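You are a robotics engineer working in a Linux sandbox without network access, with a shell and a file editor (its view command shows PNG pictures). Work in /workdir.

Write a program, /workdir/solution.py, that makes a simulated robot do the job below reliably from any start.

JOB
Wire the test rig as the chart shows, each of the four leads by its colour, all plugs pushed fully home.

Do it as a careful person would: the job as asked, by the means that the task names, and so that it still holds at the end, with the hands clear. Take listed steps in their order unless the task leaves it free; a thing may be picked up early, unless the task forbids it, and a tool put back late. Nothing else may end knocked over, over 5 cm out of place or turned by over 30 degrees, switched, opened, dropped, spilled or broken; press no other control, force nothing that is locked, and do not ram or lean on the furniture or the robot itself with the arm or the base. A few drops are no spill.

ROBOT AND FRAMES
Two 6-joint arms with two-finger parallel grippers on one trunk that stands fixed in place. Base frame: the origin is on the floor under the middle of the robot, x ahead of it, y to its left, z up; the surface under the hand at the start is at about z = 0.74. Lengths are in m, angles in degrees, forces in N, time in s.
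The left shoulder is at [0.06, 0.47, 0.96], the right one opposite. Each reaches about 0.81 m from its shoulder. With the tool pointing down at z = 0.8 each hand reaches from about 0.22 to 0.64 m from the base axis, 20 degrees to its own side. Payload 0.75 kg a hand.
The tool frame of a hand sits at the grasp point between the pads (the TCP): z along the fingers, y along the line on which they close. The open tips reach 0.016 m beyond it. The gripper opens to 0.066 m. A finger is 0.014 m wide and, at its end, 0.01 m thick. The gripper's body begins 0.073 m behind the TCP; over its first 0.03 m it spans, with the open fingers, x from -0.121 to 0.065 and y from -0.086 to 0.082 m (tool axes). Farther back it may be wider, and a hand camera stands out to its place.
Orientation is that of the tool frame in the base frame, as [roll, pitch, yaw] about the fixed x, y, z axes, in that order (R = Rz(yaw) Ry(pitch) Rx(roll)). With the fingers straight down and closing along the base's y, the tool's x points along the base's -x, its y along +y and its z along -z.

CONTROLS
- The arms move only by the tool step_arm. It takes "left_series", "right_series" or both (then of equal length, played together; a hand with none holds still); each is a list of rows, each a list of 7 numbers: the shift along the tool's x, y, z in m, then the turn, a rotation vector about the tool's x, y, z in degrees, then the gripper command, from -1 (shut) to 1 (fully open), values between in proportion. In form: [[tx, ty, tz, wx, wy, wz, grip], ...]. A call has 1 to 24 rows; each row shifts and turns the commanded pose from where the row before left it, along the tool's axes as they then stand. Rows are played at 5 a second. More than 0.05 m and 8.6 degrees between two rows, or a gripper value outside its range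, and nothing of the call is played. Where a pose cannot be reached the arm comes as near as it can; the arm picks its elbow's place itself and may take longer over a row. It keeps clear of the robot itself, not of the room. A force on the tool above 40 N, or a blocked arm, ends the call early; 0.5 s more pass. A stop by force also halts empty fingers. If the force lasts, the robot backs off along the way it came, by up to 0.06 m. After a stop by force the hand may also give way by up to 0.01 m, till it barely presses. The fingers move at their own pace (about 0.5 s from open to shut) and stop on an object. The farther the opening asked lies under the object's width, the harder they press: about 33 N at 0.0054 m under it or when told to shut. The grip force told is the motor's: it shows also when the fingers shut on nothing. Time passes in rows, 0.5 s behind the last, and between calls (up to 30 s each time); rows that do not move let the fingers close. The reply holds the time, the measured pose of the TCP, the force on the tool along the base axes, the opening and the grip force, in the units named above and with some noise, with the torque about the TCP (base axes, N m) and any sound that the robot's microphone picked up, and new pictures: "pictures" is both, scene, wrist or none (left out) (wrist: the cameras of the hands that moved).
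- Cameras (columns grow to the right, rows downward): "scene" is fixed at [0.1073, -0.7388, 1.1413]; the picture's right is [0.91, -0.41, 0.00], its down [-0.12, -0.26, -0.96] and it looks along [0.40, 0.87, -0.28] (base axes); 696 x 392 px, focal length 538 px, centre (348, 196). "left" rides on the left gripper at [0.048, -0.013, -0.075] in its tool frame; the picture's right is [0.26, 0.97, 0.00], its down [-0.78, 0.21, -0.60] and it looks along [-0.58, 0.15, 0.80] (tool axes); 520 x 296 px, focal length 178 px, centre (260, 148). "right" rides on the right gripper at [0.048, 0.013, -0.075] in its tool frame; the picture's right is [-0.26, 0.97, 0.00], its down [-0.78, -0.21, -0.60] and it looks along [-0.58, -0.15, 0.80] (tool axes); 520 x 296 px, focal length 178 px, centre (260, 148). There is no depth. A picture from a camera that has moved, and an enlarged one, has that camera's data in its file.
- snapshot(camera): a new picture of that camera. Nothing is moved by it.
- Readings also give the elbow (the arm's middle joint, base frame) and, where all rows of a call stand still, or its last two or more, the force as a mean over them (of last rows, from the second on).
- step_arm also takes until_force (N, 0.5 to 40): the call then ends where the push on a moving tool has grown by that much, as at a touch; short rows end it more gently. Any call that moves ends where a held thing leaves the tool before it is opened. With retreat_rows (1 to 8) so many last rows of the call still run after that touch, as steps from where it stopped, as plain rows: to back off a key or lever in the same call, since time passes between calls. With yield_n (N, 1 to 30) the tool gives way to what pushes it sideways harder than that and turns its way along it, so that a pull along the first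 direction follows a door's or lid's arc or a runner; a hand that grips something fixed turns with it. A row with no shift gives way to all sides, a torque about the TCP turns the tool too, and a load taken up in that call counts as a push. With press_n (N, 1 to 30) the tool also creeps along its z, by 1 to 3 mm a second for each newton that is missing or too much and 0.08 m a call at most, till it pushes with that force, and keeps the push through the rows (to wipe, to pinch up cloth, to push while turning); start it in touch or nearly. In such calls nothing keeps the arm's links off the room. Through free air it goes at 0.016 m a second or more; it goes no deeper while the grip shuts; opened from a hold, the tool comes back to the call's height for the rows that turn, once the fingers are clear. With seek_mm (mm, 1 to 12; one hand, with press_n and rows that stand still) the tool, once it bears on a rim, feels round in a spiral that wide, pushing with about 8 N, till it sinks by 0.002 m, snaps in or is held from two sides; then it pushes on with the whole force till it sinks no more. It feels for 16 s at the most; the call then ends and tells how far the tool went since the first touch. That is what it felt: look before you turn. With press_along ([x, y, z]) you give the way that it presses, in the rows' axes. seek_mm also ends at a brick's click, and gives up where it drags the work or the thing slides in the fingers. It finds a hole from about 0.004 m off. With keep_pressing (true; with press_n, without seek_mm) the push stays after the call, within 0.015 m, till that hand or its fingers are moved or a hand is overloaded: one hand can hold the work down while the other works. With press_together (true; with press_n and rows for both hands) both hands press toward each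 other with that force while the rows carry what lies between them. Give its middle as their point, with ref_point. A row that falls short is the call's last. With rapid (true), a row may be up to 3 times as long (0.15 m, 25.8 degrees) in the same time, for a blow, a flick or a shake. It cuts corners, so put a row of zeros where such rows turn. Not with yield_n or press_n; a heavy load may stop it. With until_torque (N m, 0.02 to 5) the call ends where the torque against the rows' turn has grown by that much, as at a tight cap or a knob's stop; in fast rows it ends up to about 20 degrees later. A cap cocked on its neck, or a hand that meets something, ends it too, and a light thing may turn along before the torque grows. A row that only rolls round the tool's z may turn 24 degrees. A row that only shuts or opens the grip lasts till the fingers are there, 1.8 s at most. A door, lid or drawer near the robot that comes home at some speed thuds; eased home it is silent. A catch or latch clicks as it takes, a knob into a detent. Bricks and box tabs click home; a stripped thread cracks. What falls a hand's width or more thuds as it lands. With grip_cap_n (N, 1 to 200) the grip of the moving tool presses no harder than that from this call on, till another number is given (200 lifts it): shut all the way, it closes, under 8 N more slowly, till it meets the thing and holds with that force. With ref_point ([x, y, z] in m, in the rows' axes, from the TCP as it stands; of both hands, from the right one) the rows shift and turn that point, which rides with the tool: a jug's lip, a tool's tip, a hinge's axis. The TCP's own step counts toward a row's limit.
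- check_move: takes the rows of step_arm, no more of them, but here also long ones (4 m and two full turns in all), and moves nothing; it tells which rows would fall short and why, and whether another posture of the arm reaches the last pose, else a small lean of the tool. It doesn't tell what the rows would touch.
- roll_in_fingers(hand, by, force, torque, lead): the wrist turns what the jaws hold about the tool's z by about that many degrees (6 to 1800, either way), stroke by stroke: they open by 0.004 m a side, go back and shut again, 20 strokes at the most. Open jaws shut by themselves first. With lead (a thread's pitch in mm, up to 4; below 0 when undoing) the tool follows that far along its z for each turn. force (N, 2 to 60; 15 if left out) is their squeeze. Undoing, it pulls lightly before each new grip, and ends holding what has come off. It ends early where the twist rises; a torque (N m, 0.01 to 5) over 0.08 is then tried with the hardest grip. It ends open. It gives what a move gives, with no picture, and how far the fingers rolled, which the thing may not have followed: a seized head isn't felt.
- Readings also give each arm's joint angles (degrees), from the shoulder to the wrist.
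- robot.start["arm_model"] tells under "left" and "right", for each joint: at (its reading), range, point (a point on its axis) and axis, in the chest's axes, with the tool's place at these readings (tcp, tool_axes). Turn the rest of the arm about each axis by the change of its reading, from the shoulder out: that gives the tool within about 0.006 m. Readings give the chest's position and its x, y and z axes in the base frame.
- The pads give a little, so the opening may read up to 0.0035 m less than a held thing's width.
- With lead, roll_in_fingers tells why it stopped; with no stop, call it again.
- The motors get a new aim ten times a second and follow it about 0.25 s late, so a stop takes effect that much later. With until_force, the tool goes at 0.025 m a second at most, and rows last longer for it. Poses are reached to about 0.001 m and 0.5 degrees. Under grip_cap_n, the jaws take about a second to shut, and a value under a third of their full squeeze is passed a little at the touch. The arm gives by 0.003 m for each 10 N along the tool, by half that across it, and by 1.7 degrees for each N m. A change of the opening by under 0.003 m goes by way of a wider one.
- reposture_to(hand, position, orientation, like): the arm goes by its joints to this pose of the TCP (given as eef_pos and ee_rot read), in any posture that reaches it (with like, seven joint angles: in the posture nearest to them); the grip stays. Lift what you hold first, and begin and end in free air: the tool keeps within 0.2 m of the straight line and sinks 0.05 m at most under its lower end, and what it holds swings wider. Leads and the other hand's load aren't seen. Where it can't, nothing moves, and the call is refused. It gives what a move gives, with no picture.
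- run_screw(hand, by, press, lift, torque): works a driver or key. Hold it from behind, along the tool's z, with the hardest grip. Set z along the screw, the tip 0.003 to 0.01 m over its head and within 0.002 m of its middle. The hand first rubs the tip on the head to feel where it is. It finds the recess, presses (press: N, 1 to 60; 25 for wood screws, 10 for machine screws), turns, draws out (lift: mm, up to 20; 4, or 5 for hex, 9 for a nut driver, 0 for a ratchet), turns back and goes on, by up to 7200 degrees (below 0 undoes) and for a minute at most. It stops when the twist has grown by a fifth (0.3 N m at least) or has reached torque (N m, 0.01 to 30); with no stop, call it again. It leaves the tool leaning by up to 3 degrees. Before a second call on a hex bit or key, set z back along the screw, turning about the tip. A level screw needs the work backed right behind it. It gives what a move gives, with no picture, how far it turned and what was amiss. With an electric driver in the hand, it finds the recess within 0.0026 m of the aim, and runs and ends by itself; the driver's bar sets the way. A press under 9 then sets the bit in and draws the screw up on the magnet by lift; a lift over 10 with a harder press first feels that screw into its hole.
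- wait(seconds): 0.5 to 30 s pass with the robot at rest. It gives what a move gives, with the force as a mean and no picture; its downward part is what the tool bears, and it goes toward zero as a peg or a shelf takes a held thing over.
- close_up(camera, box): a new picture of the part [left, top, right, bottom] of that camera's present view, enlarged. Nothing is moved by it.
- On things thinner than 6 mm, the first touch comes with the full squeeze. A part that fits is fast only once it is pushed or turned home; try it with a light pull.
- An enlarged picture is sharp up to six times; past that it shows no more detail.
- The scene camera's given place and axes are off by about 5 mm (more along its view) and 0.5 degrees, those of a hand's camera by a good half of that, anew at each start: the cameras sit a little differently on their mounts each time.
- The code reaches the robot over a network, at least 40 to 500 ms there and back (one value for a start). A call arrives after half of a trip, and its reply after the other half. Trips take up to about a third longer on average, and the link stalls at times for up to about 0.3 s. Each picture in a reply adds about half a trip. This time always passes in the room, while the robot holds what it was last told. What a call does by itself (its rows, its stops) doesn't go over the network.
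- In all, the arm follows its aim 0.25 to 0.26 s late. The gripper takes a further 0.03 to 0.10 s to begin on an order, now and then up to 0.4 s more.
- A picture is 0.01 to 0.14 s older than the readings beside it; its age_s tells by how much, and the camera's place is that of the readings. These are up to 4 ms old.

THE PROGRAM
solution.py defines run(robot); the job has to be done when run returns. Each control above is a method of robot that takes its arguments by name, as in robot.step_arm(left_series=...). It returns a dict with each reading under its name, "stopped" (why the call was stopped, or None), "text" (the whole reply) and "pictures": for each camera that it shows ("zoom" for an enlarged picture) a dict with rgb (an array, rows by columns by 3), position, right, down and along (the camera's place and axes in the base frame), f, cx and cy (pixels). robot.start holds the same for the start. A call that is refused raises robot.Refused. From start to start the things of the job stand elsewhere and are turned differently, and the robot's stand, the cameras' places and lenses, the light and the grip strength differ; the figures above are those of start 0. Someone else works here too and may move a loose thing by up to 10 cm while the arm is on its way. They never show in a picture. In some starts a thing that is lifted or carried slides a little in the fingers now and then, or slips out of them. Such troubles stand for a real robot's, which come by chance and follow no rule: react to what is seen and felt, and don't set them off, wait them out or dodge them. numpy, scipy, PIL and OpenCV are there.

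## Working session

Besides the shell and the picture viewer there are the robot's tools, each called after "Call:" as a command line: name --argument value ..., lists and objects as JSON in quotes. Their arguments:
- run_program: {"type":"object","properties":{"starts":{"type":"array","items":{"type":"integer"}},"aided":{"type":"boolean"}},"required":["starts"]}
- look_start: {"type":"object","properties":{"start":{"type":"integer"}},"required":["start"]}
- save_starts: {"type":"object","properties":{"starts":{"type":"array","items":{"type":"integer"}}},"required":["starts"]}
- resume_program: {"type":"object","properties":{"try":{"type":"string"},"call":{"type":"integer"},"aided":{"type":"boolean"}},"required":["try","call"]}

Start 0 reads:
t: 0.0
left_eef_pos: [0.368, 0.1981, 1.0325]
left_ee_rot: [179.5, -0.5, 180.0]
left_contact_force: [-0.7, -0.2, 0.2]
left_torque: [-0.02, 0.0, 0.02]
left_gripper_width: 0.0657
left_gripper_force: 0.0
left_joint angles: [41.4, 10.7, 0.0, 81.3, 0.0, 88.8, 41.3]
left_elbow: [0.1451, 0.3943, 1.2437]
right_eef_pos: [0.3368, -0.1095, 0.979]
right_ee_rot: [-179.5, -0.5, -179.9]
right_contact_force: [-0.6, -0.7, 0.0]
right_torque: [0.02, -0.01, -0.03]
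right_gripper_width: 0.0661
right_gripper_force: 0.0
right_joint angles: [52.5, 20.1, 0.0, 78.2, 0.1, 82.4, 52.3]
right_elbow: [0.1571, -0.346, 1.2209]
chest position: [0.0, -0.0012, 0.9603]
chest axes: [[1.0, 0.0004, 0.0], [-0.0004, 1.0, 0.0], [0.0, 0.0, 1.0]]
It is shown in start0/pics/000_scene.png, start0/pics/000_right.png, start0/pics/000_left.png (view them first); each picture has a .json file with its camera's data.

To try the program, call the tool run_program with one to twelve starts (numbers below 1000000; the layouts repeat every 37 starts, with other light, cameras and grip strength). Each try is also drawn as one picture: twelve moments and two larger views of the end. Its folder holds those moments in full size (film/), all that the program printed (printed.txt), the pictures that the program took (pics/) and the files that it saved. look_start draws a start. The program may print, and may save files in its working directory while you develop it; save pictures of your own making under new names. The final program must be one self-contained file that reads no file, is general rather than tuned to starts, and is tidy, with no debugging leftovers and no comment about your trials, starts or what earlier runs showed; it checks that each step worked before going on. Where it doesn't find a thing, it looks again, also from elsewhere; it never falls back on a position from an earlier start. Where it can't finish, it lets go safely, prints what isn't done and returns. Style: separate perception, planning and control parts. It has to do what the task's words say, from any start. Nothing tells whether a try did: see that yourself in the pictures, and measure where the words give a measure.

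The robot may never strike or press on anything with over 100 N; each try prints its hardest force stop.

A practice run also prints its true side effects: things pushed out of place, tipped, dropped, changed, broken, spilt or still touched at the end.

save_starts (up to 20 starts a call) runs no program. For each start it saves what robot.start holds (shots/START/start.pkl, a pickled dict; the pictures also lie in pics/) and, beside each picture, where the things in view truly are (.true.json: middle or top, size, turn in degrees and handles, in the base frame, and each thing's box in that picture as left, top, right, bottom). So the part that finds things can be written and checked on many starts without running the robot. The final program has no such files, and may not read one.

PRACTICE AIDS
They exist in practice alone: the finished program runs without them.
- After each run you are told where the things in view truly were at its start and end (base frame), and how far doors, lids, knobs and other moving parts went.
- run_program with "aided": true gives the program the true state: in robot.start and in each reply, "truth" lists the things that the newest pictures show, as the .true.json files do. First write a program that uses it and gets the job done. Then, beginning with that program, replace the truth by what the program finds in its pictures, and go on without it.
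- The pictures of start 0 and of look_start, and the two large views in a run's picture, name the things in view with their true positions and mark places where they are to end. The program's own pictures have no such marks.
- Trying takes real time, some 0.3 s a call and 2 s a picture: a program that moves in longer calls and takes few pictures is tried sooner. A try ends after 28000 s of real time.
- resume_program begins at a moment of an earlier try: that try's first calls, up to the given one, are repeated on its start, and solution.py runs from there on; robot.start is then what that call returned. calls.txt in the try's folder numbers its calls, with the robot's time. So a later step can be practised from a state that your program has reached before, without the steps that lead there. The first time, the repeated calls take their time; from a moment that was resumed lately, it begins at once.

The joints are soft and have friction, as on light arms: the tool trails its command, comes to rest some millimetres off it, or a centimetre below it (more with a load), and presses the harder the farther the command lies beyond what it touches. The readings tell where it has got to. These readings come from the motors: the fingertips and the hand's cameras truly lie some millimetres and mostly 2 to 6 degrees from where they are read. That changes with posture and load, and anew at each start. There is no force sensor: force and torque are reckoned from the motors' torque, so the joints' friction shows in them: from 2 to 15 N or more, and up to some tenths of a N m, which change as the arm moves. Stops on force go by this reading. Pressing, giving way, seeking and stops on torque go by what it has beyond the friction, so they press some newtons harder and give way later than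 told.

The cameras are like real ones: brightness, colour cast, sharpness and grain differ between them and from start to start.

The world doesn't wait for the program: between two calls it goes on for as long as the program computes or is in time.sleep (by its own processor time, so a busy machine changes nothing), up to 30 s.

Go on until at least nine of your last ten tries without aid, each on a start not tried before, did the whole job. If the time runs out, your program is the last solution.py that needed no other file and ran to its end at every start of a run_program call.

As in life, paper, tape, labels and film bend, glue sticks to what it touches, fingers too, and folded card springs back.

```bash
cd /workdir; ls -laR . | head -50; cat start0/pics/*.json; nproc; free -g; python3 -V
```

```text
.:
total 16
drwxr-xr-x  4 agent agent 4096 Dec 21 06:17 .
drwxr-xr-x 22 root  root  4096 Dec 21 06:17 ..
drwxr-xr-x  2 agent agent 4096 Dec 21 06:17 pics
drwxr-xr-x  3 agent agent 4096 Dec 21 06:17 start0

./pics:
total 8
drwxr-xr-x 2 agent agent 4096 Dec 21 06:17 .
drwxr-xr-x 4 agent agent 4096 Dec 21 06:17 ..

./start0:
total 12
drwxr-xr-x 3 agent agent 4096 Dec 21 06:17 .
drwxr-xr-x 4 agent agent 4096 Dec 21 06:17 ..
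drwxr-xr-x 2 agent agent 4096 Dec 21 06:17 pics

./start0/pics:
total 852
drwxr-xr-x 2 agent agent   4096 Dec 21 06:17 .
drwxr-xr-x 3 agent agent   4096 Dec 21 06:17 ..
-rw-r--r-- 1 agent agent    196 Jan  1  1970 000_left.json
-rw-r--r-- 1 agent agent 234050 Jan  1  1970 000_left.png
-rw-r--r-- 1 agent agent    200 Jan  1  1970 000_right.json
-rw-r--r-- 1 agent agent 236601 Jan  1  1970 000_right.png
-rw-r--r-- 1 agent agent    198 Jan  1  1970 000_scene.json
-rw-r--r-- 1 agent agent 374479 Jan  1  1970 000_scene.png
{"position": [0.3214, 0.1842, 1.1091], "right": [-0.256, 0.9666, 0.0106], "down": [0.7814, 0.2005, 0.5909], "along": [0.5689, 0.1596, -0.8067], "f": 178.4, "cx": 260.0, "cy": 148.0, "age_s": 0.03}{"position": [0.289, -0.0973, 1.0545], "right": [0.2528, 0.9675, -0.0112], "down": [0.7813, -0.1973, 0.5921], "along": [0.5706, -0.1585, -0.8058], "f": 178.4, "cx": 260.0, "cy": 148.0, "age_s": 0.053}{"position": [0.1073, -0.7388, 1.1413], "right": [0.9113, -0.4118, 0.0], "down": [-0.1157, -0.2561, -0.9597], "along": [0.3952, 0.8746, -0.281], "f": 538.5, "cx": 348.0, "cy": 196.0, "age_s": 0.051}2
               total        used        free      shared  buff/cache   available
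Mem:               3           0           3           0           0           3
Swap:              0           0           0
Python 3.13.15
```

View /workdir/start0/pics/000_scene.png

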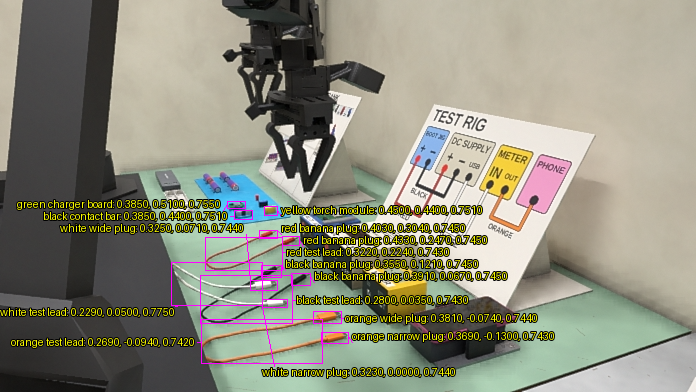

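View /workdir/start0/pics/000_right.png

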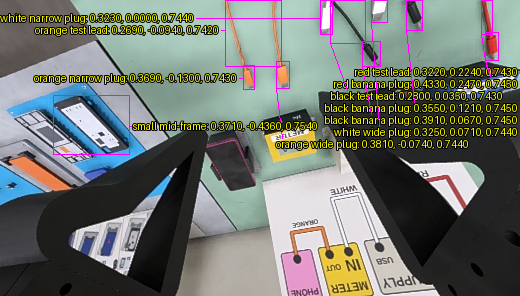

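View /workdir/start0/pics/000_left.png

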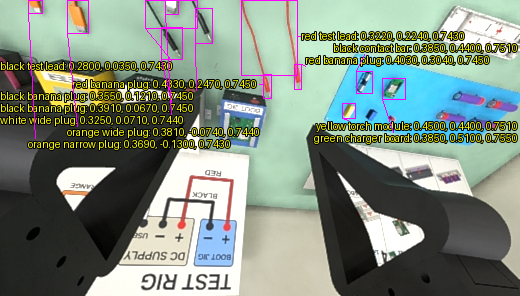

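Call:
save_starts --starts '[0,1,2,3,4,5,6,7,8,9,10,11,12,13,14,15,16,17,18,19]'

```text
shots/0: start.pkl, pics/000_scene.true.json, pics/000_right.true.json, pics/000_left.true.json
shots/1: start.pkl, pics/000_scene.true.json, pics/000_right.true.json, pics/000_left.true.json
shots/2: start.pkl, pics/000_scene.true.json, pics/000_right.true.json, pics/000_left.true.json
shots/3: start.pkl, pics/000_scene.true.json, pics/000_right.true.json, pics/000_left.true.json
shots/4: start.pkl, pics/000_scene.true.json, pics/000_right.true.json, pics/000_left.true.json
shots/5: start.pkl, pics/000_scene.true.json, pics/000_right.true.json, pics/000_left.true.json
shots/6: start.pkl, pics/000_scene.true.json, pics/000_right.true.json, pics/000_left.true.json
shots/7: start.pkl, pics/000_scene.true.json, pics/000_right.true.json, pics/000_left.true.json
shots/8: start.pkl, pics/000_scene.true.json, pics/000_right.true.json, pics/000_left.true.json
shots/9: start.pkl, pics/000_scene.true.json, pics/000_right.true.json, pics/000_left.true.json
shots/10: start.pkl, pics/000_scene.true.json, pics/000_right.true.json, pics/000_left.true.json
shots/11: start.pkl, pics/000_scene.true.json, pics/000_right.true.json, pics/000_left.true.json
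shots/12: start.pkl, pics/000_scene.true.json, pics/000_right.true.json, pics/000_left.true.json
shots/13: start.pkl, pics/000_scene.true.json, pics/000_right.true.json, pics/000_left.true.json
shots/14: start.pkl, pics/000_scene.true.json, pics/000_right.true.json, pics/000_left.true.json
shots/15: start.pkl, pics/000_scene.true.json, pics/000_right.true.json, pics/000_left.true.json
shots/16: start.pkl, pics/000_scene.true.json, pics/000_right.true.json, pics/000_left.true.json
shots/17: start.pkl, pics/000_scene.true.json, pics/000_right.true.json, pics/000_left.true.json
shots/18: start.pkl, pics/000_scene.true.json, pics/000_right.true.json, pics/000_left.true.json
shots/19: start.pkl, pics/000_scene.true.json, pics/000_right.true.json, pics/000_left.true.json
```

```bash
cd /workdir; ls -R shots | head -30; ls pics | head; pip list 2>/dev/null
```

```text
shots:
0
1
10
11
12
13
14
15
16
17
18
19
2
3
4
5
6
7
8
9

shots/0:
pics
start.pkl

shots/0/pics:
000_left.json
000_left.png
000_left.true.json
```

```bash
cd /workdir; cat shots/0/pics/000_scene.true.json; echo; python3 -c "
import pickle
d=pickle.load(open('shots/0/start.pkl','rb'))
for k,v in d.items():
    if k=='pictures':
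        for c,p in v.items(): print(c,{a:(b if a!='rgb' else b.shape) for a,b in p.items()})
    else: print(k,':',v)
import numpy,scipy,cv2,PIL; print(numpy.__version__,scipy.__version__,cv2.__version__,PIL.__version__)
"; python3 -c "import matplotlib"; python3 -c "import torch"; python3 -c "import sklearn"; which gcc g++ cc
```

```text
{"time_s": 0.0, "things": [{"name": "red test lead", "centre": [0.322, 0.224, 0.743], "corners": [[0.258, 0.219, 0.742], [0.274, 0.173, 0.742], [0.413, 0.236, 0.745], [0.382, 0.293, 0.745]], "top_z": 0.745, "box": [205, 237, 282, 270]}, {"name": "red banana plug", "centre": [0.403, 0.304, 0.745], "size": [0.01, 0.01, 0.051], "yaw": -62.0, "tilt": 90, "foot_top_z": [0.74, 0.75], "box": [259, 230, 277, 238]}, {"name": "red banana plug", "centre": [0.433, 0.247, 0.745], "size": [0.01, 0.01, 0.051], "yaw": -62.0, "tilt": 90, "foot_top_z": [0.74, 0.75], "box": [282, 236, 299, 245]}, {"name": "black test lead", "centre": [0.28, 0.035, 0.743], "corners": [[0.213, 0.018, 0.742], [0.237, -0.019, 0.742], [0.371, 0.054, 0.745], [0.335, 0.108, 0.745]], "top_z": 0.745, "box": [200, 275, 292, 323]}, {"name": "black banana plug", "centre": [0.355, 0.121, 0.745], "size": [0.01, 0.01, 0.051], "yaw": -58.0, "tilt": 90, "foot_top_z": [0.74, 0.75], "box": [261, 265, 281, 277]}, {"name": "black banana plug", "centre": [0.391, 0.067, 0.745], "size": [0.01, 0.01, 0.051], "yaw": -57.0, "tilt": 90, "foot_top_z": [0.74, 0.75], "box": [291, 273, 310, 285]}, {"name": "white test lead", "centre": [0.229, 0.05, 0.775], "corners": [[0.183, 0.025, 0.81], [0.306, 0.004, 0.745], [0.306, 0.074, 0.744], [0.187, 0.09, 0.799]], "top_z": 0.818, "box": [171, 262, 262, 305]}, {"name": "white wide plug", "centre": [0.325, 0.071, 0.744], "size": [0.016, 0.008, 0.043], "yaw": -98.0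, "tilt": 90, "foot_top_z": [0.74, 0.748], "box": [250, 280, 277, 290]}, {"name": "white narrow plug", "centre": [0.323, 0.0, 0.744], "size": [0.012, 0.007, 0.038], "yaw": -101.0, "tilt": 87, "foot_top_z": [0.74, 0.749], "box": [262, 299, 287, 307]}, {"name": "orange test lead", "centre": [0.269, -0.094, 0.742], "corners": [[0.202, -0.113, 0.742], [0.351, -0.13, 0.743], [0.362, -0.074, 0.744], [0.205, -0.066, 0.743]], "top_z": 0.744, "box": [201, 319, 322, 363]}, {"name": "orange wide plug", "centre": [0.381, -0.074, 0.744], "size": [0.016, 0.008, 0.043], "yaw": -91.0, "tilt": 90, "foot_top_z": [0.74, 0.748], "box": [313, 311, 341, 323]}, {"name": "orange narrow plug", "centre": [0.369, -0.13, 0.743], "size": [0.012, 0.007, 0.038], "yaw": -90.0, "tilt": 90, "foot_top_z": [0.74, 0.747], "box": [321, 332, 348, 343]}, {"name": "black contact bar", "centre": [0.385, 0.44, 0.751], "size": [0.005, 0.041, 0.016], "yaw": -90.0, "tilt": 0, "foot_top_z": [0.743, 0.759], "box": [234, 210, 252, 219]}, {"name": "yellow torch module", "centre": [0.45, 0.44, 0.751], "size": [0.009, 0.028, 0.017], "yaw": -90.0, "tilt": 0, "foot_top_z": [0.743, 0.76], "box": [264, 206, 277, 215]}, {"name": "small mid-frame", "centre": [0.371, -0.436, 0.754], "size": [0.056, 0.118, 0.006], "yaw": -90.0, "tilt": 0, "foot_top_z": [0.751, 0.757]}, {"name": "green charger board", "centre": [0.385, 0.51, 0.755], "size": [0.027, 0.04, 0.008], "yaw": -90.0, "tilt": 0, "foot_top_z": [0.751, 0.759], "box": [227, 201, 245, 208]}]}
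stopped : None
text : t: 0.0
left_eef_pos: [0.368, 0.1981, 1.0325]
left_ee_rot: [179.5, -0.5, 180.0]
left_contact_force: [-0.7, -0.2, 0.2]
left_torque: [-0.02, 0.0, 0.02]
left_gripper_width: 0.0657
left_gripper_force: 0.0
left_joint angles: [41.4, 10.7, 0.0, 81.3, 0.0, 88.8, 41.3]
left_elbow: [0.1451, 0.3943, 1.2437]
right_eef_pos: [0.3368, -0.1095, 0.979]
right_ee_rot: [-179.5, -0.5, -179.9]
right_contact_force: [-0.6, -0.7, 0.0]
right_torque: [0.02, -0.01, -0.03]
right_gripper_width: 0.0661
right_gripper_force: 0.0
right_joint angles: [52.5, 20.1, 0.0, 78.2, 0.1, 82.4, 52.3]
right_elbow: [0.1571, -0.346, 1.2209]
chest position: [0.0, -0.0012, 0.9603]
chest axes: [[1.0, 0.0004, 0.0], [-0.0004, 1.0, 0.0], [0.0, 0.0, 1.0]]
t : 0.0
left_eef_pos : [0.368, 0.1981, 1.0325]
left_ee_rot : [179.5, -0.5, 180.0]
left_contact_force : [-0.7, -0.2, 0.2]
left_torque : [-0.02, 0.0, 0.02]
left_gripper_width : 0.0657
left_gripper_force : 0.0
left_joint angles : [41.4, 10.7, 0.0, 81.3, 0.0, 88.8, 41.3]
left_elbow : [0.1451, 0.3943, 1.2437]
right_eef_pos : [0.3368, -0.1095, 0.979]
right_ee_rot : [-179.5, -0.5, -179.9]
right_contact_force : [-0.6, -0.7, 0.0]
right_torque : [0.02, -0.01, -0.03]
right_gripper_width : 0.0661
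right_gripper_force : 0.0
right_joint angles : [52.5, 20.1, 0.0, 78.2, 0.1, 82.4, 52.3]
right_elbow : [0.1571, -0.346, 1.2209]
chest position : [0.0, -0.0012, 0.9603]
chest axes : [[1.0, 0.0004, 0.0], [-0.0004, 1.0, 0.0], [0.0, 0.0, 1.0]]
scene {'position': array([ 0.1073, -0.7388,  1.1413]), 'right': array([ 0.9113, -0.4118,  0.    ]), 'down': array([-0.1157, -0.2561, -0.9597]), 'along': array([ 0.3952,  0.8746, -0.281 ]), 'f': 538.5, 'cx': 348.0, 'cy': 196.0, 'age_s': 0.051, 'rgb': (392, 696, 3)}
right {'position': array([ 0.289 , -0.0973,  1.0545]), 'right': array([ 0.2528,  0.9675, -0.0112]), 'down': array([ 0.7813, -0.1973,  0.5921]), 'along': array([ 0.5706, -0.1585, -0.8058]), 'f': 178.4, 'cx': 260.0, 'cy': 148.0, 'age_s': 0.053, 'rgb': (296, 520, 3)}
left {'position': array([0.3214, 0.1842, 1.1091]), 'right': array([-0.256 ,  0.9666,  0.0106]), 'down': array([0.7814, 0.2005, 0.5909]), 'along': array([ 0.5689,  0.1596, -0.8067]), 'f': 178.4, 'cx': 260.0, 'cy': 148.0, 'age_s': 0.03, 'rgb': (296, 520, 3)}
2.3.5 1.16.1 4.12.0 12.3.0Traceback (most recent call last):
  File "<string>", line 1, in <module>
    import matplotlib
ModuleNotFoundError: No module named 'matplotlib'
Traceback (most recent call last):
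  File "<string>", line 1, in <module>
    import torch
ModuleNotFoundError: No module named 'torch'
Traceback (most recent call last):
  File "<string>", line 1, in <module>
    import sklearn
ModuleNotFoundError: No module named 'sklearn'
which: no gcc in (/usr/local/sbin:/usr/local/bin:/usr/sbin:/usr/bin:/sbin:/bin)
which: no g++ in (/usr/local/sbin:/usr/local/bin:/usr/sbin:/usr/bin:/sbin:/bin)
which: no cc in (/usr/local/sbin:/usr/local/bin:/usr/sbin:/usr/bin:/sbin:/bin)
```

Call:
save_starts --starts '[20,21,22,23,24,25,26,27,28,29,30,31,32,33,34,35,36]'

```text
shots/20: start.pkl, pics/000_scene.true.json, pics/000_right.true.json, pics/000_left.true.json
shots/21: start.pkl, pics/000_scene.true.json, pics/000_right.true.json, pics/000_left.true.json
shots/22: start.pkl, pics/000_scene.true.json, pics/000_right.true.json, pics/000_left.true.json
shots/23: start.pkl, pics/000_scene.true.json, pics/000_right.true.json, pics/000_left.true.json
shots/24: start.pkl, pics/000_scene.true.json, pics/000_right.true.json, pics/000_left.true.json
shots/25: start.pkl, pics/000_scene.true.json, pics/000_right.true.json, pics/000_left.true.json
shots/26: start.pkl, pics/000_scene.true.json, pics/000_right.true.json, pics/000_left.true.json
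shots/27: start.pkl, pics/000_scene.true.json, pics/000_right.true.json, pics/000_left.true.json
shots/28: start.pkl, pics/000_scene.true.json, pics/000_right.true.json, pics/000_left.true.json
shots/29: start.pkl, pics/000_scene.true.json, pics/000_right.true.json, pics/000_left.true.json
shots/30: start.pkl, pics/000_scene.true.json, pics/000_right.true.json, pics/000_left.true.json
shots/31: start.pkl, pics/000_scene.true.json, pics/000_right.true.json, pics/000_left.true.json
shots/32: start.pkl, pics/000_scene.true.json, pics/000_right.true.json, pics/000_left.true.json
shots/33: start.pkl, pics/000_scene.true.json, pics/000_right.true.json, pics/000_left.true.json
shots/34: start.pkl, pics/000_scene.true.json, pics/000_right.true.json, pics/000_left.true.json
shots/35: start.pkl, pics/000_scene.true.json, pics/000_right.true.json, pics/000_left.true.json
shots/36: start.pkl, pics/000_scene.true.json, pics/000_right.true.json, pics/000_left.true.json
```

```bash
cd /workdir; mkdir -p dev view; cat > dev/mont.py <<'E'
import sys,pickle,numpy as np,cv2
def load(s): return pickle.load(open(f'/workdir/shots/{s}/start.pkl','rb'))
if __name__=='__main__':
    ims=[]
    for s in range(int(sys.argv[1]),int(sys.argv[2])):
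        im=load(s)['pictures']['scene']['rgb'][:,:,::-1].copy()
        cv2.putText(im,str(s),(5,25),0,0.9,(0,255,255),2); ims.append(im)
    while len(ims)%3: ims.append(ims[0]*0)
    cv2.imwrite('/workdir/view/m.png',np.vstack([np.hstack(ims[i:i+3]) for i in range(0,len(ims),3)]))
E
python3 dev/mont.py 0 12
```

```text
(no output)
```

View /workdir/view/m.png

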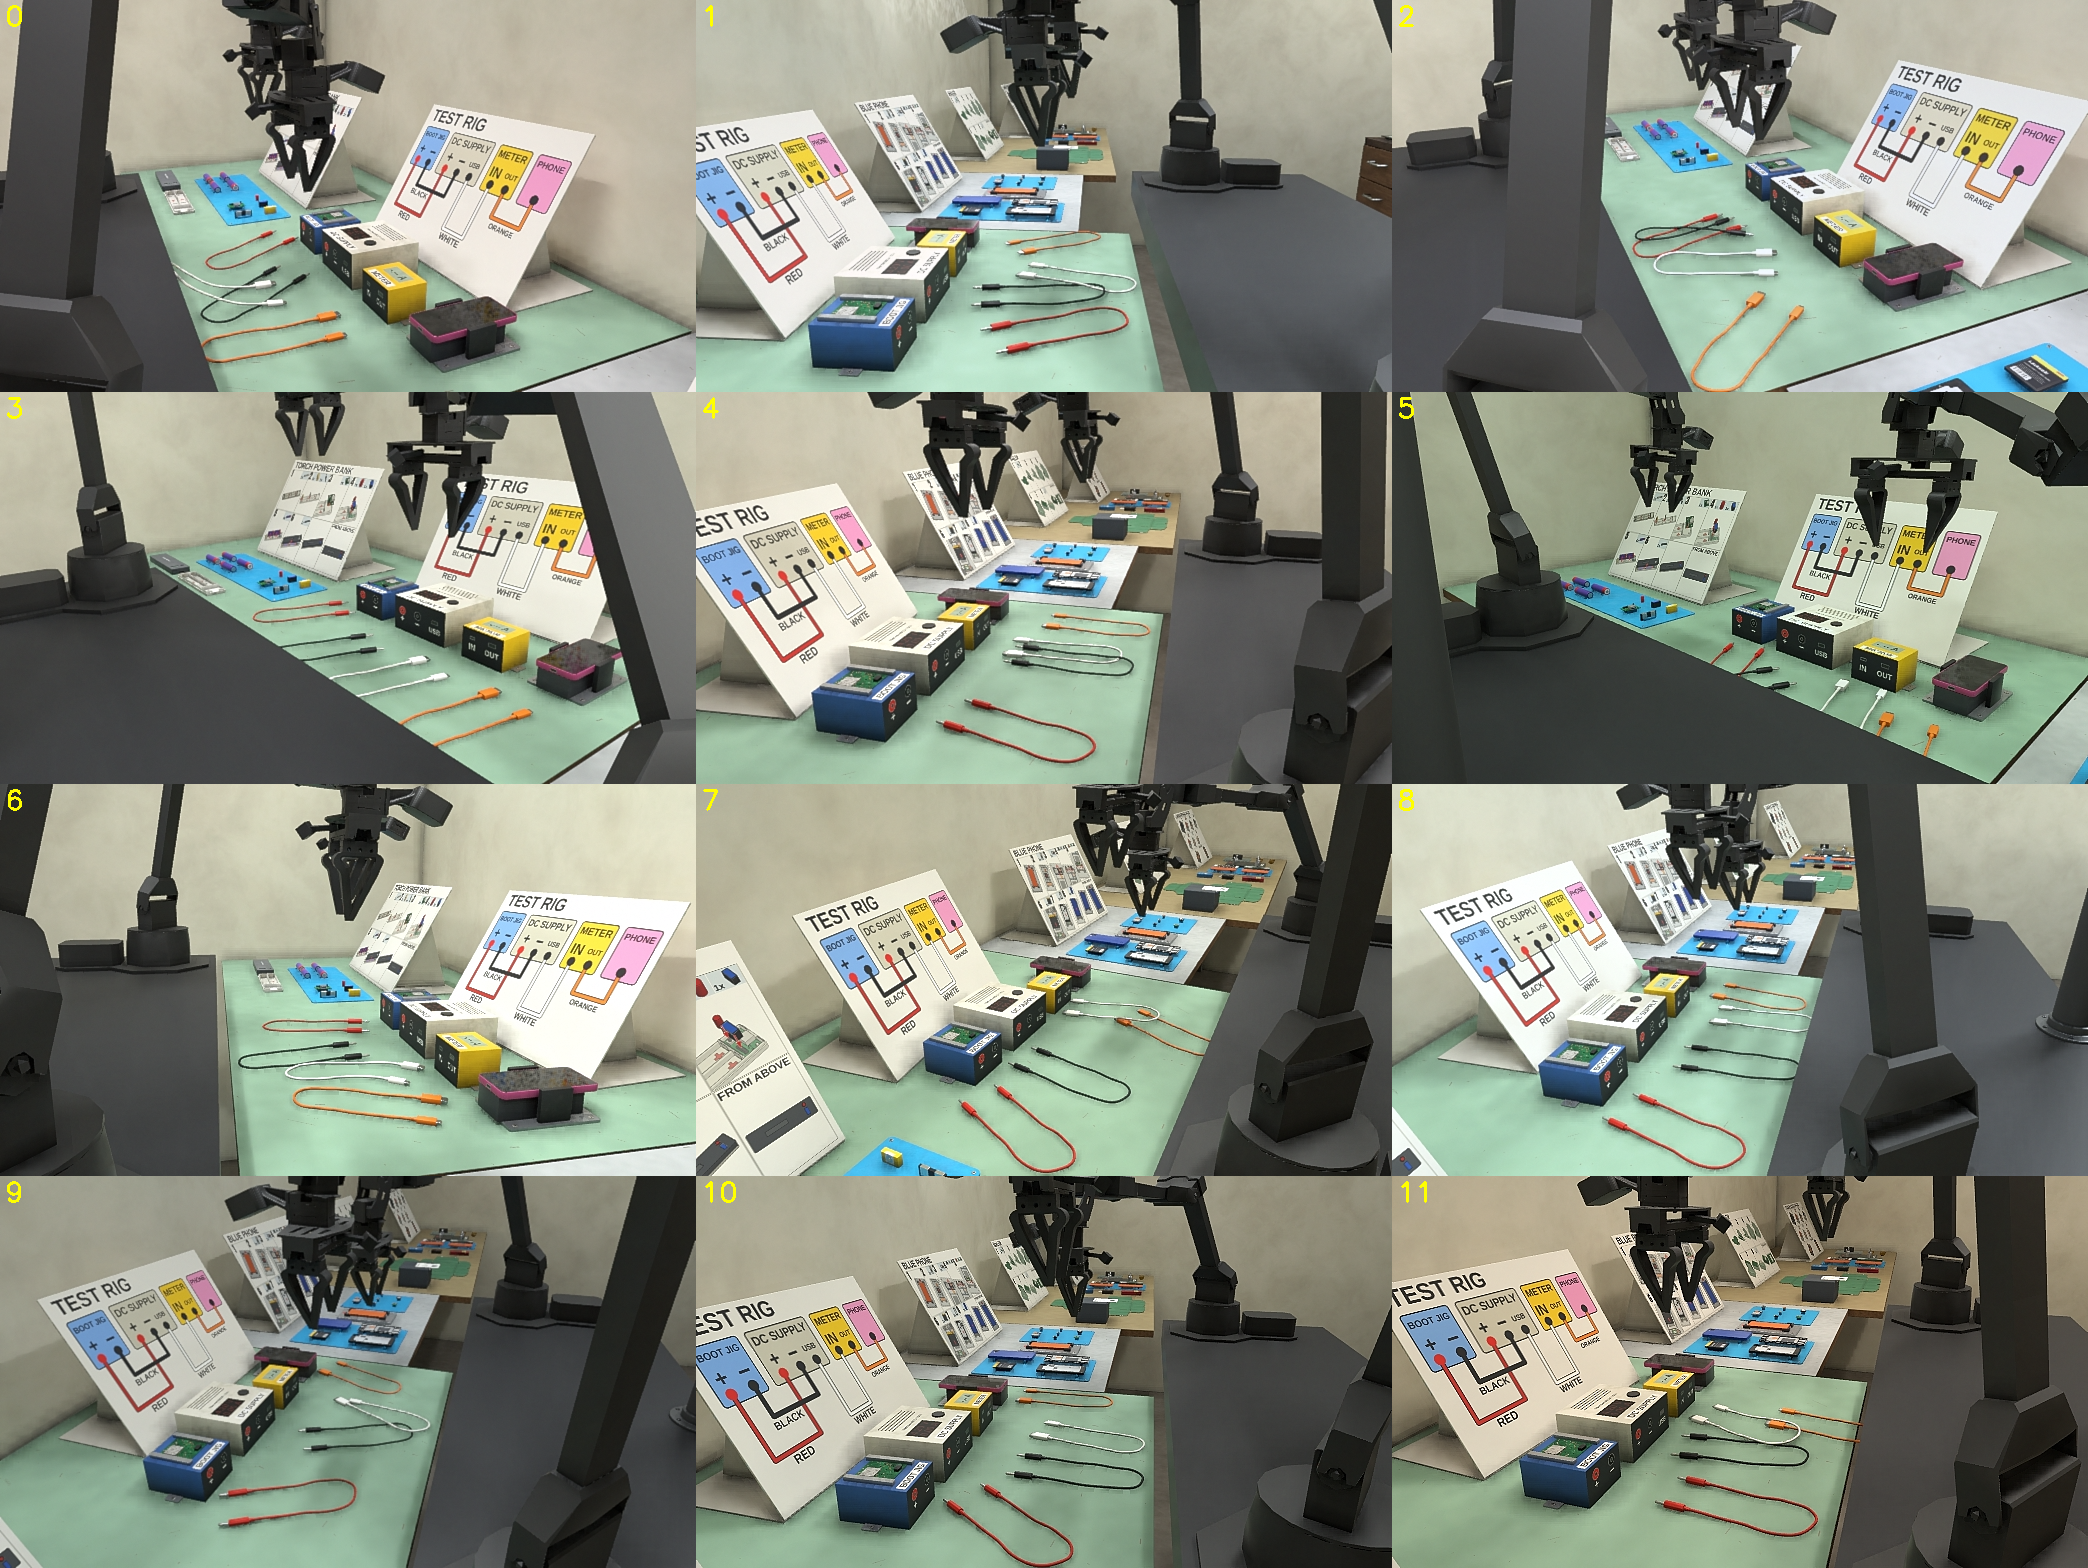

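```bash
cd /workdir; python3 dev/mont.py 12 24; cp view/m.png view/m1.png; python3 dev/mont.py 24 37; cp view/m.png view/m2.png
python3 - <<'E'
import json,pickle
for s in range(37):
    t=json.load(open(f'/workdir/shots/{s}/pics/000_scene.true.json'))['things']
    d=pickle.load(open(f'/workdir/shots/{s}/start.pkl','rb'))
    print(s,d['chest position'],d['chest axes'][0],d['left_eef_pos'],d['right_eef_pos'],d['pictures']['scene']['position'],d['pictures']['left']['f'])
    print('   ',' | '.join(f"{x['name'].split()[0][:3]}{x['name'].split()[1][0]} {x['centre'][0]:.3f} {x['centre'][1]:.3f} {x['centre'][2]:.3f} {x['yaw']+90:.0f} {x['tilt']}" for x in t if 'plug' in x['name']))
E
```

```text
0 [0.0, -0.0012, 0.9603] [1.0, 0.0004, 0.0] [0.368, 0.1981, 1.0325] [0.3368, -0.1095, 0.979] [ 0.1073 -0.7388  1.1413] 178.4
    redb 0.403 0.304 0.745 28 90 | redb 0.433 0.247 0.745 28 90 | blab 0.355 0.121 0.745 32 90 | blab 0.391 0.067 0.745 33 90 | whiw 0.325 0.071 0.744 -8 90 | whin 0.323 0.000 0.744 -11 87 | oraw 0.381 -0.074 0.744 -1 90 | oran 0.369 -0.130 0.743 0 90
1 [-0.0004, 0.0, 0.9612] [1.0, 0.0, 0.0] [0.3448, 0.0829, 1.0121] [0.3182, -0.1549, 1.0564] [0.2828 0.7291 1.0882] 178.4
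    redb 0.371 0.138 0.745 29 90 | redb 0.402 0.082 0.745 29 90 | blab 0.429 0.014 0.745 11 90 | blab 0.440 -0.049 0.745 11 90 | whiw 0.383 -0.103 0.745 -17 88 | whin 0.371 -0.156 0.743 -14 90 | oraw 0.397 -0.228 0.744 34 90 | oran 0.432 -0.281 0.743 34 90
2 [0.0004, 0.0002, 0.9604] [1.0, 0.0, 0.0] [0.3694, 0.1954, 1.0104] [0.3378, -0.1076, 1.0034] [ 0.072  -0.6984  1.1761] 178.4
    redb 0.383 0.176 0.745 13 90 | redb 0.405 0.112 0.745 7 91 | blab 0.398 0.151 0.745 196 90 | blab 0.405 0.091 0.746 149 85 | whiw 0.414 0.009 0.744 -21 90 | whin 0.389 -0.049 0.743 -24 90 | oraw 0.344 -0.110 0.744 37 90 | oran 0.382 -0.162 0.743 37 90
3 [-0.0001, -0.0003, 0.96] [1.0, 0.0, 0.0] [0.3379, 0.2468, 1.0837] [0.3525, -0.0229, 1.0003] [-0.14   -0.4977  1.1229] 178.4
    redb 0.491 0.397 0.745 -23 90 | redb 0.466 0.338 0.745 -23 90 | blab 0.416 0.220 0.745 -22 90 | blab 0.393 0.160 0.745 -22 90 | whiw 0.428 0.081 0.744 -14 90 | whin 0.412 0.019 0.743 -14 90 | oraw 0.432 -0.062 0.744 -9 90 | oran 0.422 -0.125 0.743 -9 90
4 [0.0002, 0.0001, 0.9603] [1.0, 0.0004, 0.0] [0.3948, 0.2502, 1.0399] [0.339, -0.1022, 1.041] [0.172  0.8084 1.1258] 178.4
    redb 0.439 0.247 0.745 -12 90 | redb 0.425 0.184 0.745 -12 90 | blab 0.413 0.042 0.745 0 90 | blab 0.414 -0.022 0.745 0 90 | whiw 0.429 0.009 0.744 5 90 | whin 0.434 -0.055 0.743 5 90 | oraw 0.398 -0.134 0.744 -1 90 | oran 0.397 -0.198 0.743 -1 90
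5 [-0.0003, 0.0002, 0.9598] [1.0, 0.0, 0.0] [0.3399, 0.4665, 1.0156] [0.3534, -0.0105, 1.0063] [-0.2737 -0.3576  1.122 ] 178.4
    redb 0.393 0.341 0.745 23 90 | redb 0.418 0.282 0.745 23 90 | blab 0.366 0.220 0.745 -24 89 | blab 0.341 0.160 0.745 -24 90 | whiw 0.412 0.094 0.744 16 90 | whin 0.429 0.033 0.743 16 90 | oraw 0.364 -0.015 0.744 17 90 | oran 0.382 -0.076 0.743 17 90
6 [0.0, 0.0001, 0.9602] [1.0, 0.0, 0.0] [0.421, 0.2529, 1.0029] [0.3353, -0.1133, 1.0016] [ 0.1772 -0.7433  1.0472] 178.4
    redb 0.449 0.272 0.745 -15 90 | redb 0.432 0.210 0.745 -15 90 | blab 0.388 0.133 0.745 5 90 | blab 0.393 0.069 0.745 5 90 | whiw 0.468 0.011 0.744 -38 90 | whin 0.428 -0.039 0.743 -38 90 | oraw 0.452 -0.112 0.744 -28 90 | oran 0.422 -0.168 0.743 -28 90
7 [0.0, 0.0003, 0.9598] [1.0, 0.0, 0.0] [0.3439, 0.2379, 1.0905] [0.3524, -0.0156, 0.9742] [0.0924 0.9067 1.2014] 178.4
    redb 0.480 0.403 0.745 -24 90 | redb 0.454 0.345 0.745 -24 90 | blab 0.466 0.271 0.745 -9 90 | blab 0.456 0.208 0.745 -9 90 | whiw 0.471 0.041 0.744 12 90 | whin 0.484 -0.021 0.743 12 90 | oraw 0.365 0.030 0.744 -23 90 | oran 0.340 -0.029 0.743 -23 90
8 [-0.0006, -0.0006, 0.9603] [1.0, 0.0, 0.0] [0.3344, 0.1186, 1.0525] [0.3407, -0.0997, 0.9775] [0.1078 0.7836 1.2092] 178.4
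    redb 0.416 0.280 0.745 -16 90 | redb 0.399 0.218 0.745 -16 90 | blab 0.369 0.123 0.745 4 90 | blab 0.373 0.059 0.745 4 90 | whiw 0.363 -0.044 0.744 4 90 | whin 0.367 -0.108 0.743 4 90 | oraw 0.398 -0.156 0.744 -8 90 | oran 0.389 -0.219 0.743 -8 90
9 [-0.0007, 0.0, 0.961] [1.0, 0.0, 0.0] [0.3348, 0.2513, 1.0457] [0.3449, -0.0757, 0.9774] [0.1418 0.7756 1.2231] 178.4
    redb 0.438 0.324 0.745 30 90 | redb 0.470 0.268 0.745 30 90 | blab 0.392 0.119 0.745 26 90 | blab 0.423 0.066 0.745 24 90 | whiw 0.400 -0.056 0.744 -25 90 | whin 0.374 -0.065 0.743 -4 90 | oraw 0.480 -0.178 0.744 -21 90 | oran 0.457 -0.238 0.743 -21 90
10 [0.0002, 0.0002, 0.96] [1.0, 0.0004, 0.0] [0.3266, 0.326, 1.0789] [0.3537, -0.0214, 0.9763] [0.2229 0.8844 1.1418] 178.4
    redb 0.466 0.290 0.745 -36 90 | redb 0.429 0.238 0.745 -36 90 | blab 0.396 0.185 0.745 -1 90 | blab 0.395 0.121 0.745 -1 90 | whiw 0.395 0.040 0.744 -10 90 | whin 0.383 -0.023 0.743 -10 90 | oraw 0.464 -0.129 0.744 1 90 | oran 0.464 -0.193 0.743 1 90
11 [-0.0002, 0.0001, 0.9608] [1.0, 0.0, 0.0] [0.4018, 0.2284, 1.0171] [0.2769, -0.0849, 1.0635] [0.1514 0.8155 1.1543] 178.4
    redb 0.403 0.264 0.745 -4 90 | redb 0.398 0.200 0.745 -4 90 | blab 0.435 0.136 0.745 8 90 | blab 0.444 0.072 0.745 8 90 | whiw 0.462 0.010 0.744 -18 90 | whin 0.442 -0.051 0.743 -18 90 | oraw 0.328 -0.011 0.744 -6 90 | oran 0.321 -0.074 0.743 -6 90
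12 [0.0002, 0.0, 0.9595] [1.0, 0.0, 0.0] [0.3608, 0.2122, 1.0611] [0.3438, -0.0831, 0.9768] [0.2252 0.8388 1.216 ] 178.4
    redb 0.456 0.254 0.745 -26 90 | redb 0.427 0.196 0.745 -26 90 | blab 0.413 0.112 0.745 -39 90 | blab 0.372 0.062 0.745 -39 90 | whiw 0.460 -0.003 0.744 -22 90 | whin 0.436 -0.062 0.743 -22 90 | oraw 0.348 -0.032 0.744 3 90 | oran 0.351 -0.096 0.743 3 90
13 [0.0012, -0.0003, 0.9603] [1.0, 0.0, 0.0] [0.3128, 0.1667, 1.054] [0.338, -0.1051, 1.0426] [-0.2535  0.5275  1.2664] 178.4
    redb 0.359 0.203 0.745 -9 90 | redb 0.349 0.140 0.745 -9 90 | blab 0.319 0.068 0.745 26 90 | blab 0.347 0.010 0.745 26 90 | whiw 0.325 -0.042 0.744 10 90 | whin 0.336 -0.105 0.743 10 90 | oraw 0.432 -0.218 0.744 -17 90 | oran 0.413 -0.279 0.743 -17 90
14 [0.0001, 0.0004, 0.9597] [1.0, 0.0, 0.0] [0.3932, 0.3738, 1.0457] [0.3526, -0.0378, 0.975] [0.1068 0.856  1.25  ] 178.4
    redb 0.480 0.357 0.745 -22 90 | redb 0.455 0.298 0.745 -22 90 | blab 0.425 0.216 0.745 -18 90 | blab 0.405 0.155 0.745 -18 90 | whiw 0.404 0.064 0.744 0 90 | whin 0.404 0.000 0.743 0 90 | oraw 0.468 -0.030 0.744 -31 90 | oran 0.435 -0.084 0.743 -31 90
15 [-0.0005, 0.0002, 0.9602] [1.0, 0.0, 0.0] [0.3367, 0.1092, 0.9772] [0.3723, -0.1928, 1.0299] [ 0.1608 -0.7475  1.2425] 178.4
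    redb 0.479 0.226 0.745 -32 90 | redb 0.445 0.172 0.745 -32 90 | blab 0.432 0.029 0.745 -13 90 | blab 0.418 -0.034 0.745 -13 90 | whiw 0.365 -0.086 0.744 17 90 | whin 0.387 -0.146 0.743 16 90 | oraw 0.386 -0.209 0.744 -25 89 | oran 0.337 -0.256 0.743 -20 90
16 [-0.0009, -0.0007, 0.9591] [1.0, 0.0, 0.0] [0.3397, 0.2446, 1.0658] [0.3434, -0.0914, 1.0384] [ 0.19   -0.6982  1.1722] 178.4
    redb 0.446 0.325 0.745 33 90 | redb 0.481 0.271 0.745 33 90 | blab 0.445 0.114 0.745 -29 90 | blab 0.414 0.058 0.745 -29 90 | whiw 0.452 0.008 0.744 -16 90 | whin 0.434 -0.054 0.743 -16 90 | oraw 0.373 -0.093 0.744 -22 90 | oran 0.350 -0.152 0.743 -22 90
17 [-0.0009, 0.0003, 0.9603] [1.0, 0.0, 0.0] [0.3478, 0.2331, 1.067] [0.341, -0.0954, 0.9776] [0.171  0.7847 1.2345] 178.4
    redb 0.359 0.171 0.745 -1 90 | redb 0.357 0.107 0.745 -1 90 | blab 0.437 0.203 0.745 17 90 | blab 0.456 0.142 0.745 17 90 | whiw 0.429 0.008 0.744 24 90 | whin 0.454 -0.050 0.743 24 90 | oraw 0.461 -0.157 0.744 17 90 | oran 0.480 -0.218 0.743 17 90
18 [-0.0009, -0.0003, 0.9598] [1.0, 0.0, 0.0] [0.4043, 0.2189, 1.0053] [0.2714, -0.1039, 1.085] [0.1918 0.7801 1.1968] 178.4
    redb 0.376 0.222 0.745 -9 90 | redb 0.366 0.159 0.745 -9 90 | blab 0.476 0.166 0.745 -33 90 | blab 0.441 0.112 0.745 -33 90 | whiw 0.399 -0.056 0.744 8 90 | whin 0.408 -0.120 0.743 8 90 | oraw 0.378 -0.184 0.744 -3 90 | oran 0.374 -0.247 0.743 -3 90
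19 [0.0003, 0.0005, 0.9604] [1.0, 0.0, 0.0] [0.3574, 0.3122, 1.0177] [0.3499, -0.049, 0.9766] [0.2247 0.9536 1.1546] 178.4
    redb 0.528 0.437 0.745 -7 90 | redb 0.520 0.373 0.745 -7 90 | blab 0.499 0.244 0.745 6 90 | blab 0.506 0.181 0.745 6 90 | whiw 0.498 0.093 0.744 21 90 | whin 0.520 0.032 0.743 21 90 | oraw 0.424 0.019 0.745 7 89 | oran 0.430 -0.044 0.743 6 90
20 [-0.0003, -0.0009, 0.9594] [1.0, 0.0004, 0.0] [0.3388, 0.0995, 0.9776] [0.3126, -0.1658, 1.0742] [ 0.1155 -0.7869  1.1434] 178.4
    redb 0.471 0.173 0.745 -22 90 | redb 0.447 0.113 0.745 -22 90 | blab 0.427 0.065 0.745 28 90 | blab 0.457 0.008 0.745 28 90 | whiw 0.394 -0.051 0.744 28 90 | whin 0.423 -0.108 0.743 27 90 | oraw 0.475 -0.189 0.744 -8 90 | oran 0.466 -0.253 0.743 -8 90
21 [0.0004, 0.0005, 0.9609] [1.0, 0.0, 0.0] [0.317, 0.3298, 1.0852] [0.352, -0.0393, 1.0112] [-0.0159  0.8564  1.1929] 178.4
    redb 0.508 0.435 0.745 4 90 | redb 0.513 0.371 0.745 4 90 | blab 0.452 0.270 0.745 -9 90 | blab 0.442 0.206 0.745 -9 90 | whiw 0.502 0.142 0.744 -19 90 | whin 0.480 0.082 0.743 -19 90 | oraw 0.512 0.033 0.744 26 90 | oran 0.540 -0.024 0.743 26 90
22 [-0.0003, -0.0002, 0.9608] [1.0, 0.0004, 0.0] [0.3431, 0.3184, 1.0349] [0.2869, -0.037, 1.0447] [0.2183 0.9016 1.1533] 178.4
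    redb 0.460 0.331 0.745 -28 90 | redb 0.430 0.274 0.745 -28 90 | blab 0.381 0.199 0.745 0 90 | blab 0.381 0.135 0.745 0 90 | whiw 0.378 0.046 0.744 6 90 | whin 0.384 -0.018 0.743 6 90 | oraw 0.326 -0.043 0.744 19 90 | oran 0.346 -0.103 0.743 19 90
23 [-0.0003, -0.0008, 0.9596] [1.0, 0.0004, 0.0] [0.3117, 0.3376, 1.0997] [0.3534, -0.0027, 0.9741] [0.1912 0.9426 1.0733] 178.4
    redb 0.373 0.337 0.745 17 90 | redb 0.391 0.276 0.745 17 90 | blab 0.379 0.229 0.745 13 90 | blab 0.394 0.167 0.745 13 90 | whiw 0.391 0.102 0.744 -7 90 | whin 0.383 0.038 0.743 -7 90 | oraw 0.478 0.026 0.744 -1 90 | oran 0.476 -0.038 0.743 -1 90
24 [-0.0006, 0.0005, 0.9593] [1.0, 0.0004, 0.0] [0.3509, 0.2282, 1.0168] [0.3397, -0.1001, 1.0163] [ 0.1738 -0.7434  1.1297] 178.4
    redb 0.421 0.177 0.745 4 90 | redb 0.425 0.114 0.745 4 90 | blab 0.420 0.149 0.745 4 90 | blab 0.425 0.085 0.745 3 90 | whiw 0.414 0.015 0.744 -7 90 | whin 0.406 -0.049 0.743 -7 90 | oraw 0.454 -0.123 0.744 20 90 | oran 0.476 -0.184 0.743 20 90
25 [0.0, -0.0005, 0.9601] [1.0, 0.0, 0.0] [0.3804, 0.2892, 1.0433] [0.3411, -0.0941, 1.0075] [ 0.0943 -0.7456  1.1247] 178.4
    redb 0.382 0.230 0.745 -22 90 | redb 0.360 0.169 0.745 -19 90 | blab 0.481 0.246 0.745 -21 90 | blab 0.454 0.187 0.745 -21 90 | whiw 0.431 0.048 0.744 -11 90 | whin 0.418 -0.015 0.743 -11 90 | oraw 0.426 -0.100 0.744 -3 90 | oran 0.422 -0.163 0.743 -3 90
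26 [0.0006, 0.0004, 0.9602] [1.0, 0.0004, 0.0] [0.3466, 0.0756, 0.9771] [0.3449, -0.2368, 1.0925] [0.1176 0.7328 1.1196] 178.4
    redb 0.326 0.169 0.745 3 90 | redb 0.329 0.105 0.745 3 90 | blab 0.415 0.124 0.745 -26 90 | blab 0.387 0.066 0.745 -26 90 | whiw 0.337 -0.058 0.744 -2 90 | whin 0.333 -0.119 0.743 -4 90 | oraw 0.415 -0.130 0.744 -27 90 | oran 0.381 -0.186 0.743 -22 90
27 [-0.0005, 0.0001, 0.9602] [1.0, 0.0, 0.0] [0.3693, 0.3403, 1.041] [0.2883, -0.0329, 1.0414] [ 0.0488 -0.6069  1.132 ] 178.4
    redb 0.467 0.322 0.745 -20 90 | redb 0.444 0.262 0.745 -20 90 | blab 0.528 0.274 0.745 -18 90 | blab 0.508 0.213 0.745 -18 90 | whiw 0.463 0.154 0.744 -30 90 | whin 0.431 0.099 0.743 -30 90 | oraw 0.479 -0.062 0.744 8 90 | oran 0.487 -0.126 0.743 8 90
28 [0.0, 0.0005, 0.9594] [1.0, 0.0004, 0.0] [0.3102, 0.1718, 1.0891] [0.2746, -0.0928, 1.068] [0.1128 0.8054 1.2591] 178.4
    redb 0.423 0.319 0.745 10 90 | redb 0.434 0.256 0.745 10 90 | blab 0.442 0.120 0.745 -3 90 | blab 0.439 0.056 0.745 -3 90 | whiw 0.390 -0.007 0.744 20 90 | whin 0.410 -0.067 0.743 17 90 | oraw 0.393 -0.116 0.744 -5 89 | oran 0.383 -0.179 0.743 -7 90
29 [-0.0011, 0.0002, 0.9589] [1.0, 0.0004, 0.0] [0.3958, 0.2708, 1.0124] [0.3477, -0.0681, 1.0345] [ 0.111  -0.643   1.0974] 178.4
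    redb 0.499 0.372 0.745 -30 90 | redb 0.467 0.316 0.745 -30 90 | blab 0.460 0.196 0.745 1 90 | blab 0.461 0.132 0.745 1 90 | whiw 0.463 0.097 0.744 -1 90 | whin 0.461 0.033 0.743 -1 90 | oraw 0.480 -0.037 0.744 22 90 | oran 0.504 -0.097 0.743 22 90
30 [-0.0003, -0.0004, 0.9589] [1.0, 0.0, 0.0] [0.3619, 0.32, 1.0203] [0.3535, 0.008, 0.9757] [0.2446 0.9073 1.1542] 178.4
    redb 0.399 0.348 0.745 -11 90 | redb 0.387 0.285 0.745 -11 90 | blab 0.461 0.283 0.745 -24 90 | blab 0.434 0.224 0.745 -24 90 | whiw 0.330 0.210 0.744 4 90 | whin 0.334 0.147 0.743 4 90 | oraw 0.429 -0.043 0.744 17 90 | oran 0.447 -0.104 0.743 17 90
31 [-0.0008, 0.0001, 0.961] [1.0, 0.0, 0.0] [0.3451, 0.0779, 0.9763] [0.2595, -0.1304, 1.1005] [ 0.0967 -0.783   1.1759] 178.4
    redb 0.429 0.196 0.745 -32 90 | redb 0.396 0.142 0.745 -32 90 | blab 0.337 0.034 0.745 39 90 | blab 0.377 -0.015 0.745 39 90 | whiw 0.380 -0.070 0.744 28 90 | whin 0.410 -0.126 0.743 28 90 | oraw 0.314 -0.201 0.744 6 90 | oran 0.320 -0.265 0.743 6 90
32 [-0.0002, -0.0015, 0.9597] [1.0, 0.0004, 0.0] [0.3452, 0.3879, 1.0743] [0.3526, -0.0183, 0.9757] [0.0152 0.8421 1.1158] 178.4
    redb 0.420 0.368 0.745 14 90 | redb 0.436 0.305 0.745 14 90 | blab 0.464 0.217 0.745 12 90 | blab 0.486 0.161 0.745 8 90 | whiw 0.428 0.093 0.744 13 90 | whin 0.465 0.048 0.743 14 90 | oraw 0.470 -0.035 0.744 30 90 | oran 0.502 -0.091 0.743 30 90
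33 [0.0009, 0.0006, 0.9596] [1.0, 0.0, 0.0] [0.2974, 0.1946, 1.1038] [0.3482, -0.0639, 0.9752] [0.1723 0.8387 1.2523] 178.4
    redb 0.446 0.341 0.745 24 90 | redb 0.472 0.283 0.745 24 90 | blab 0.418 0.142 0.745 -14 90 | blab 0.402 0.080 0.745 -14 90 | whiw 0.445 0.008 0.744 1 90 | whin 0.446 -0.056 0.743 1 90 | oraw 0.369 -0.126 0.744 37 90 | oran 0.407 -0.177 0.743 37 90
34 [-0.0004, -0.0011, 0.9585] [1.0, 0.0004, 0.0] [0.314, 0.1629, 1.0579] [0.279, -0.0769, 1.0534] [0.0562 0.7673 1.1676] 178.4
    redb 0.434 0.296 0.745 16 90 | redb 0.454 0.236 0.745 14 90 | blab 0.407 0.190 0.745 -19 89 | blab 0.390 0.118 0.745 -28 90 | whiw 0.398 -0.016 0.744 23 90 | whin 0.423 -0.075 0.743 23 90 | oraw 0.370 -0.131 0.745 -19 88 | oran 0.353 -0.194 0.743 -21 90
35 [-0.0007, 0.0002, 0.9601] [1.0, 0.0004, 0.0] [0.3123, 0.1676, 1.0974] [0.3365, -0.1051, 0.9784] [ 0.0788 -0.7106  1.0946] 178.4
    redb 0.383 0.250 0.745 -37 90 | redb 0.345 0.199 0.745 -37 90 | blab 0.453 0.216 0.745 3 90 | blab 0.456 0.152 0.745 3 90 | whiw 0.360 0.094 0.744 8 90 | whin 0.369 0.030 0.743 8 90 | oraw 0.407 -0.136 0.744 -1 90 | oran 0.406 -0.200 0.743 -1 90
36 [-0.0006, -0.0002, 0.9593] [1.0, 0.0, 0.0] [0.3353, 0.2503, 1.0518] [0.3443, -0.0853, 1.0089] [0.1675 0.8179 1.1151] 178.4
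    redb 0.354 0.165 0.745 -13 90 | redb 0.339 0.103 0.745 -14 89 | blab 0.447 0.109 0.745 -18 90 | blab 0.428 0.047 0.745 -18 90 | whiw 0.420 -0.020 0.744 -10 90 | whin 0.408 -0.083 0.743 -10 90 | oraw 0.304 -0.088 0.744 20 90 | oran 0.328 -0.138 0.743 25 90
```

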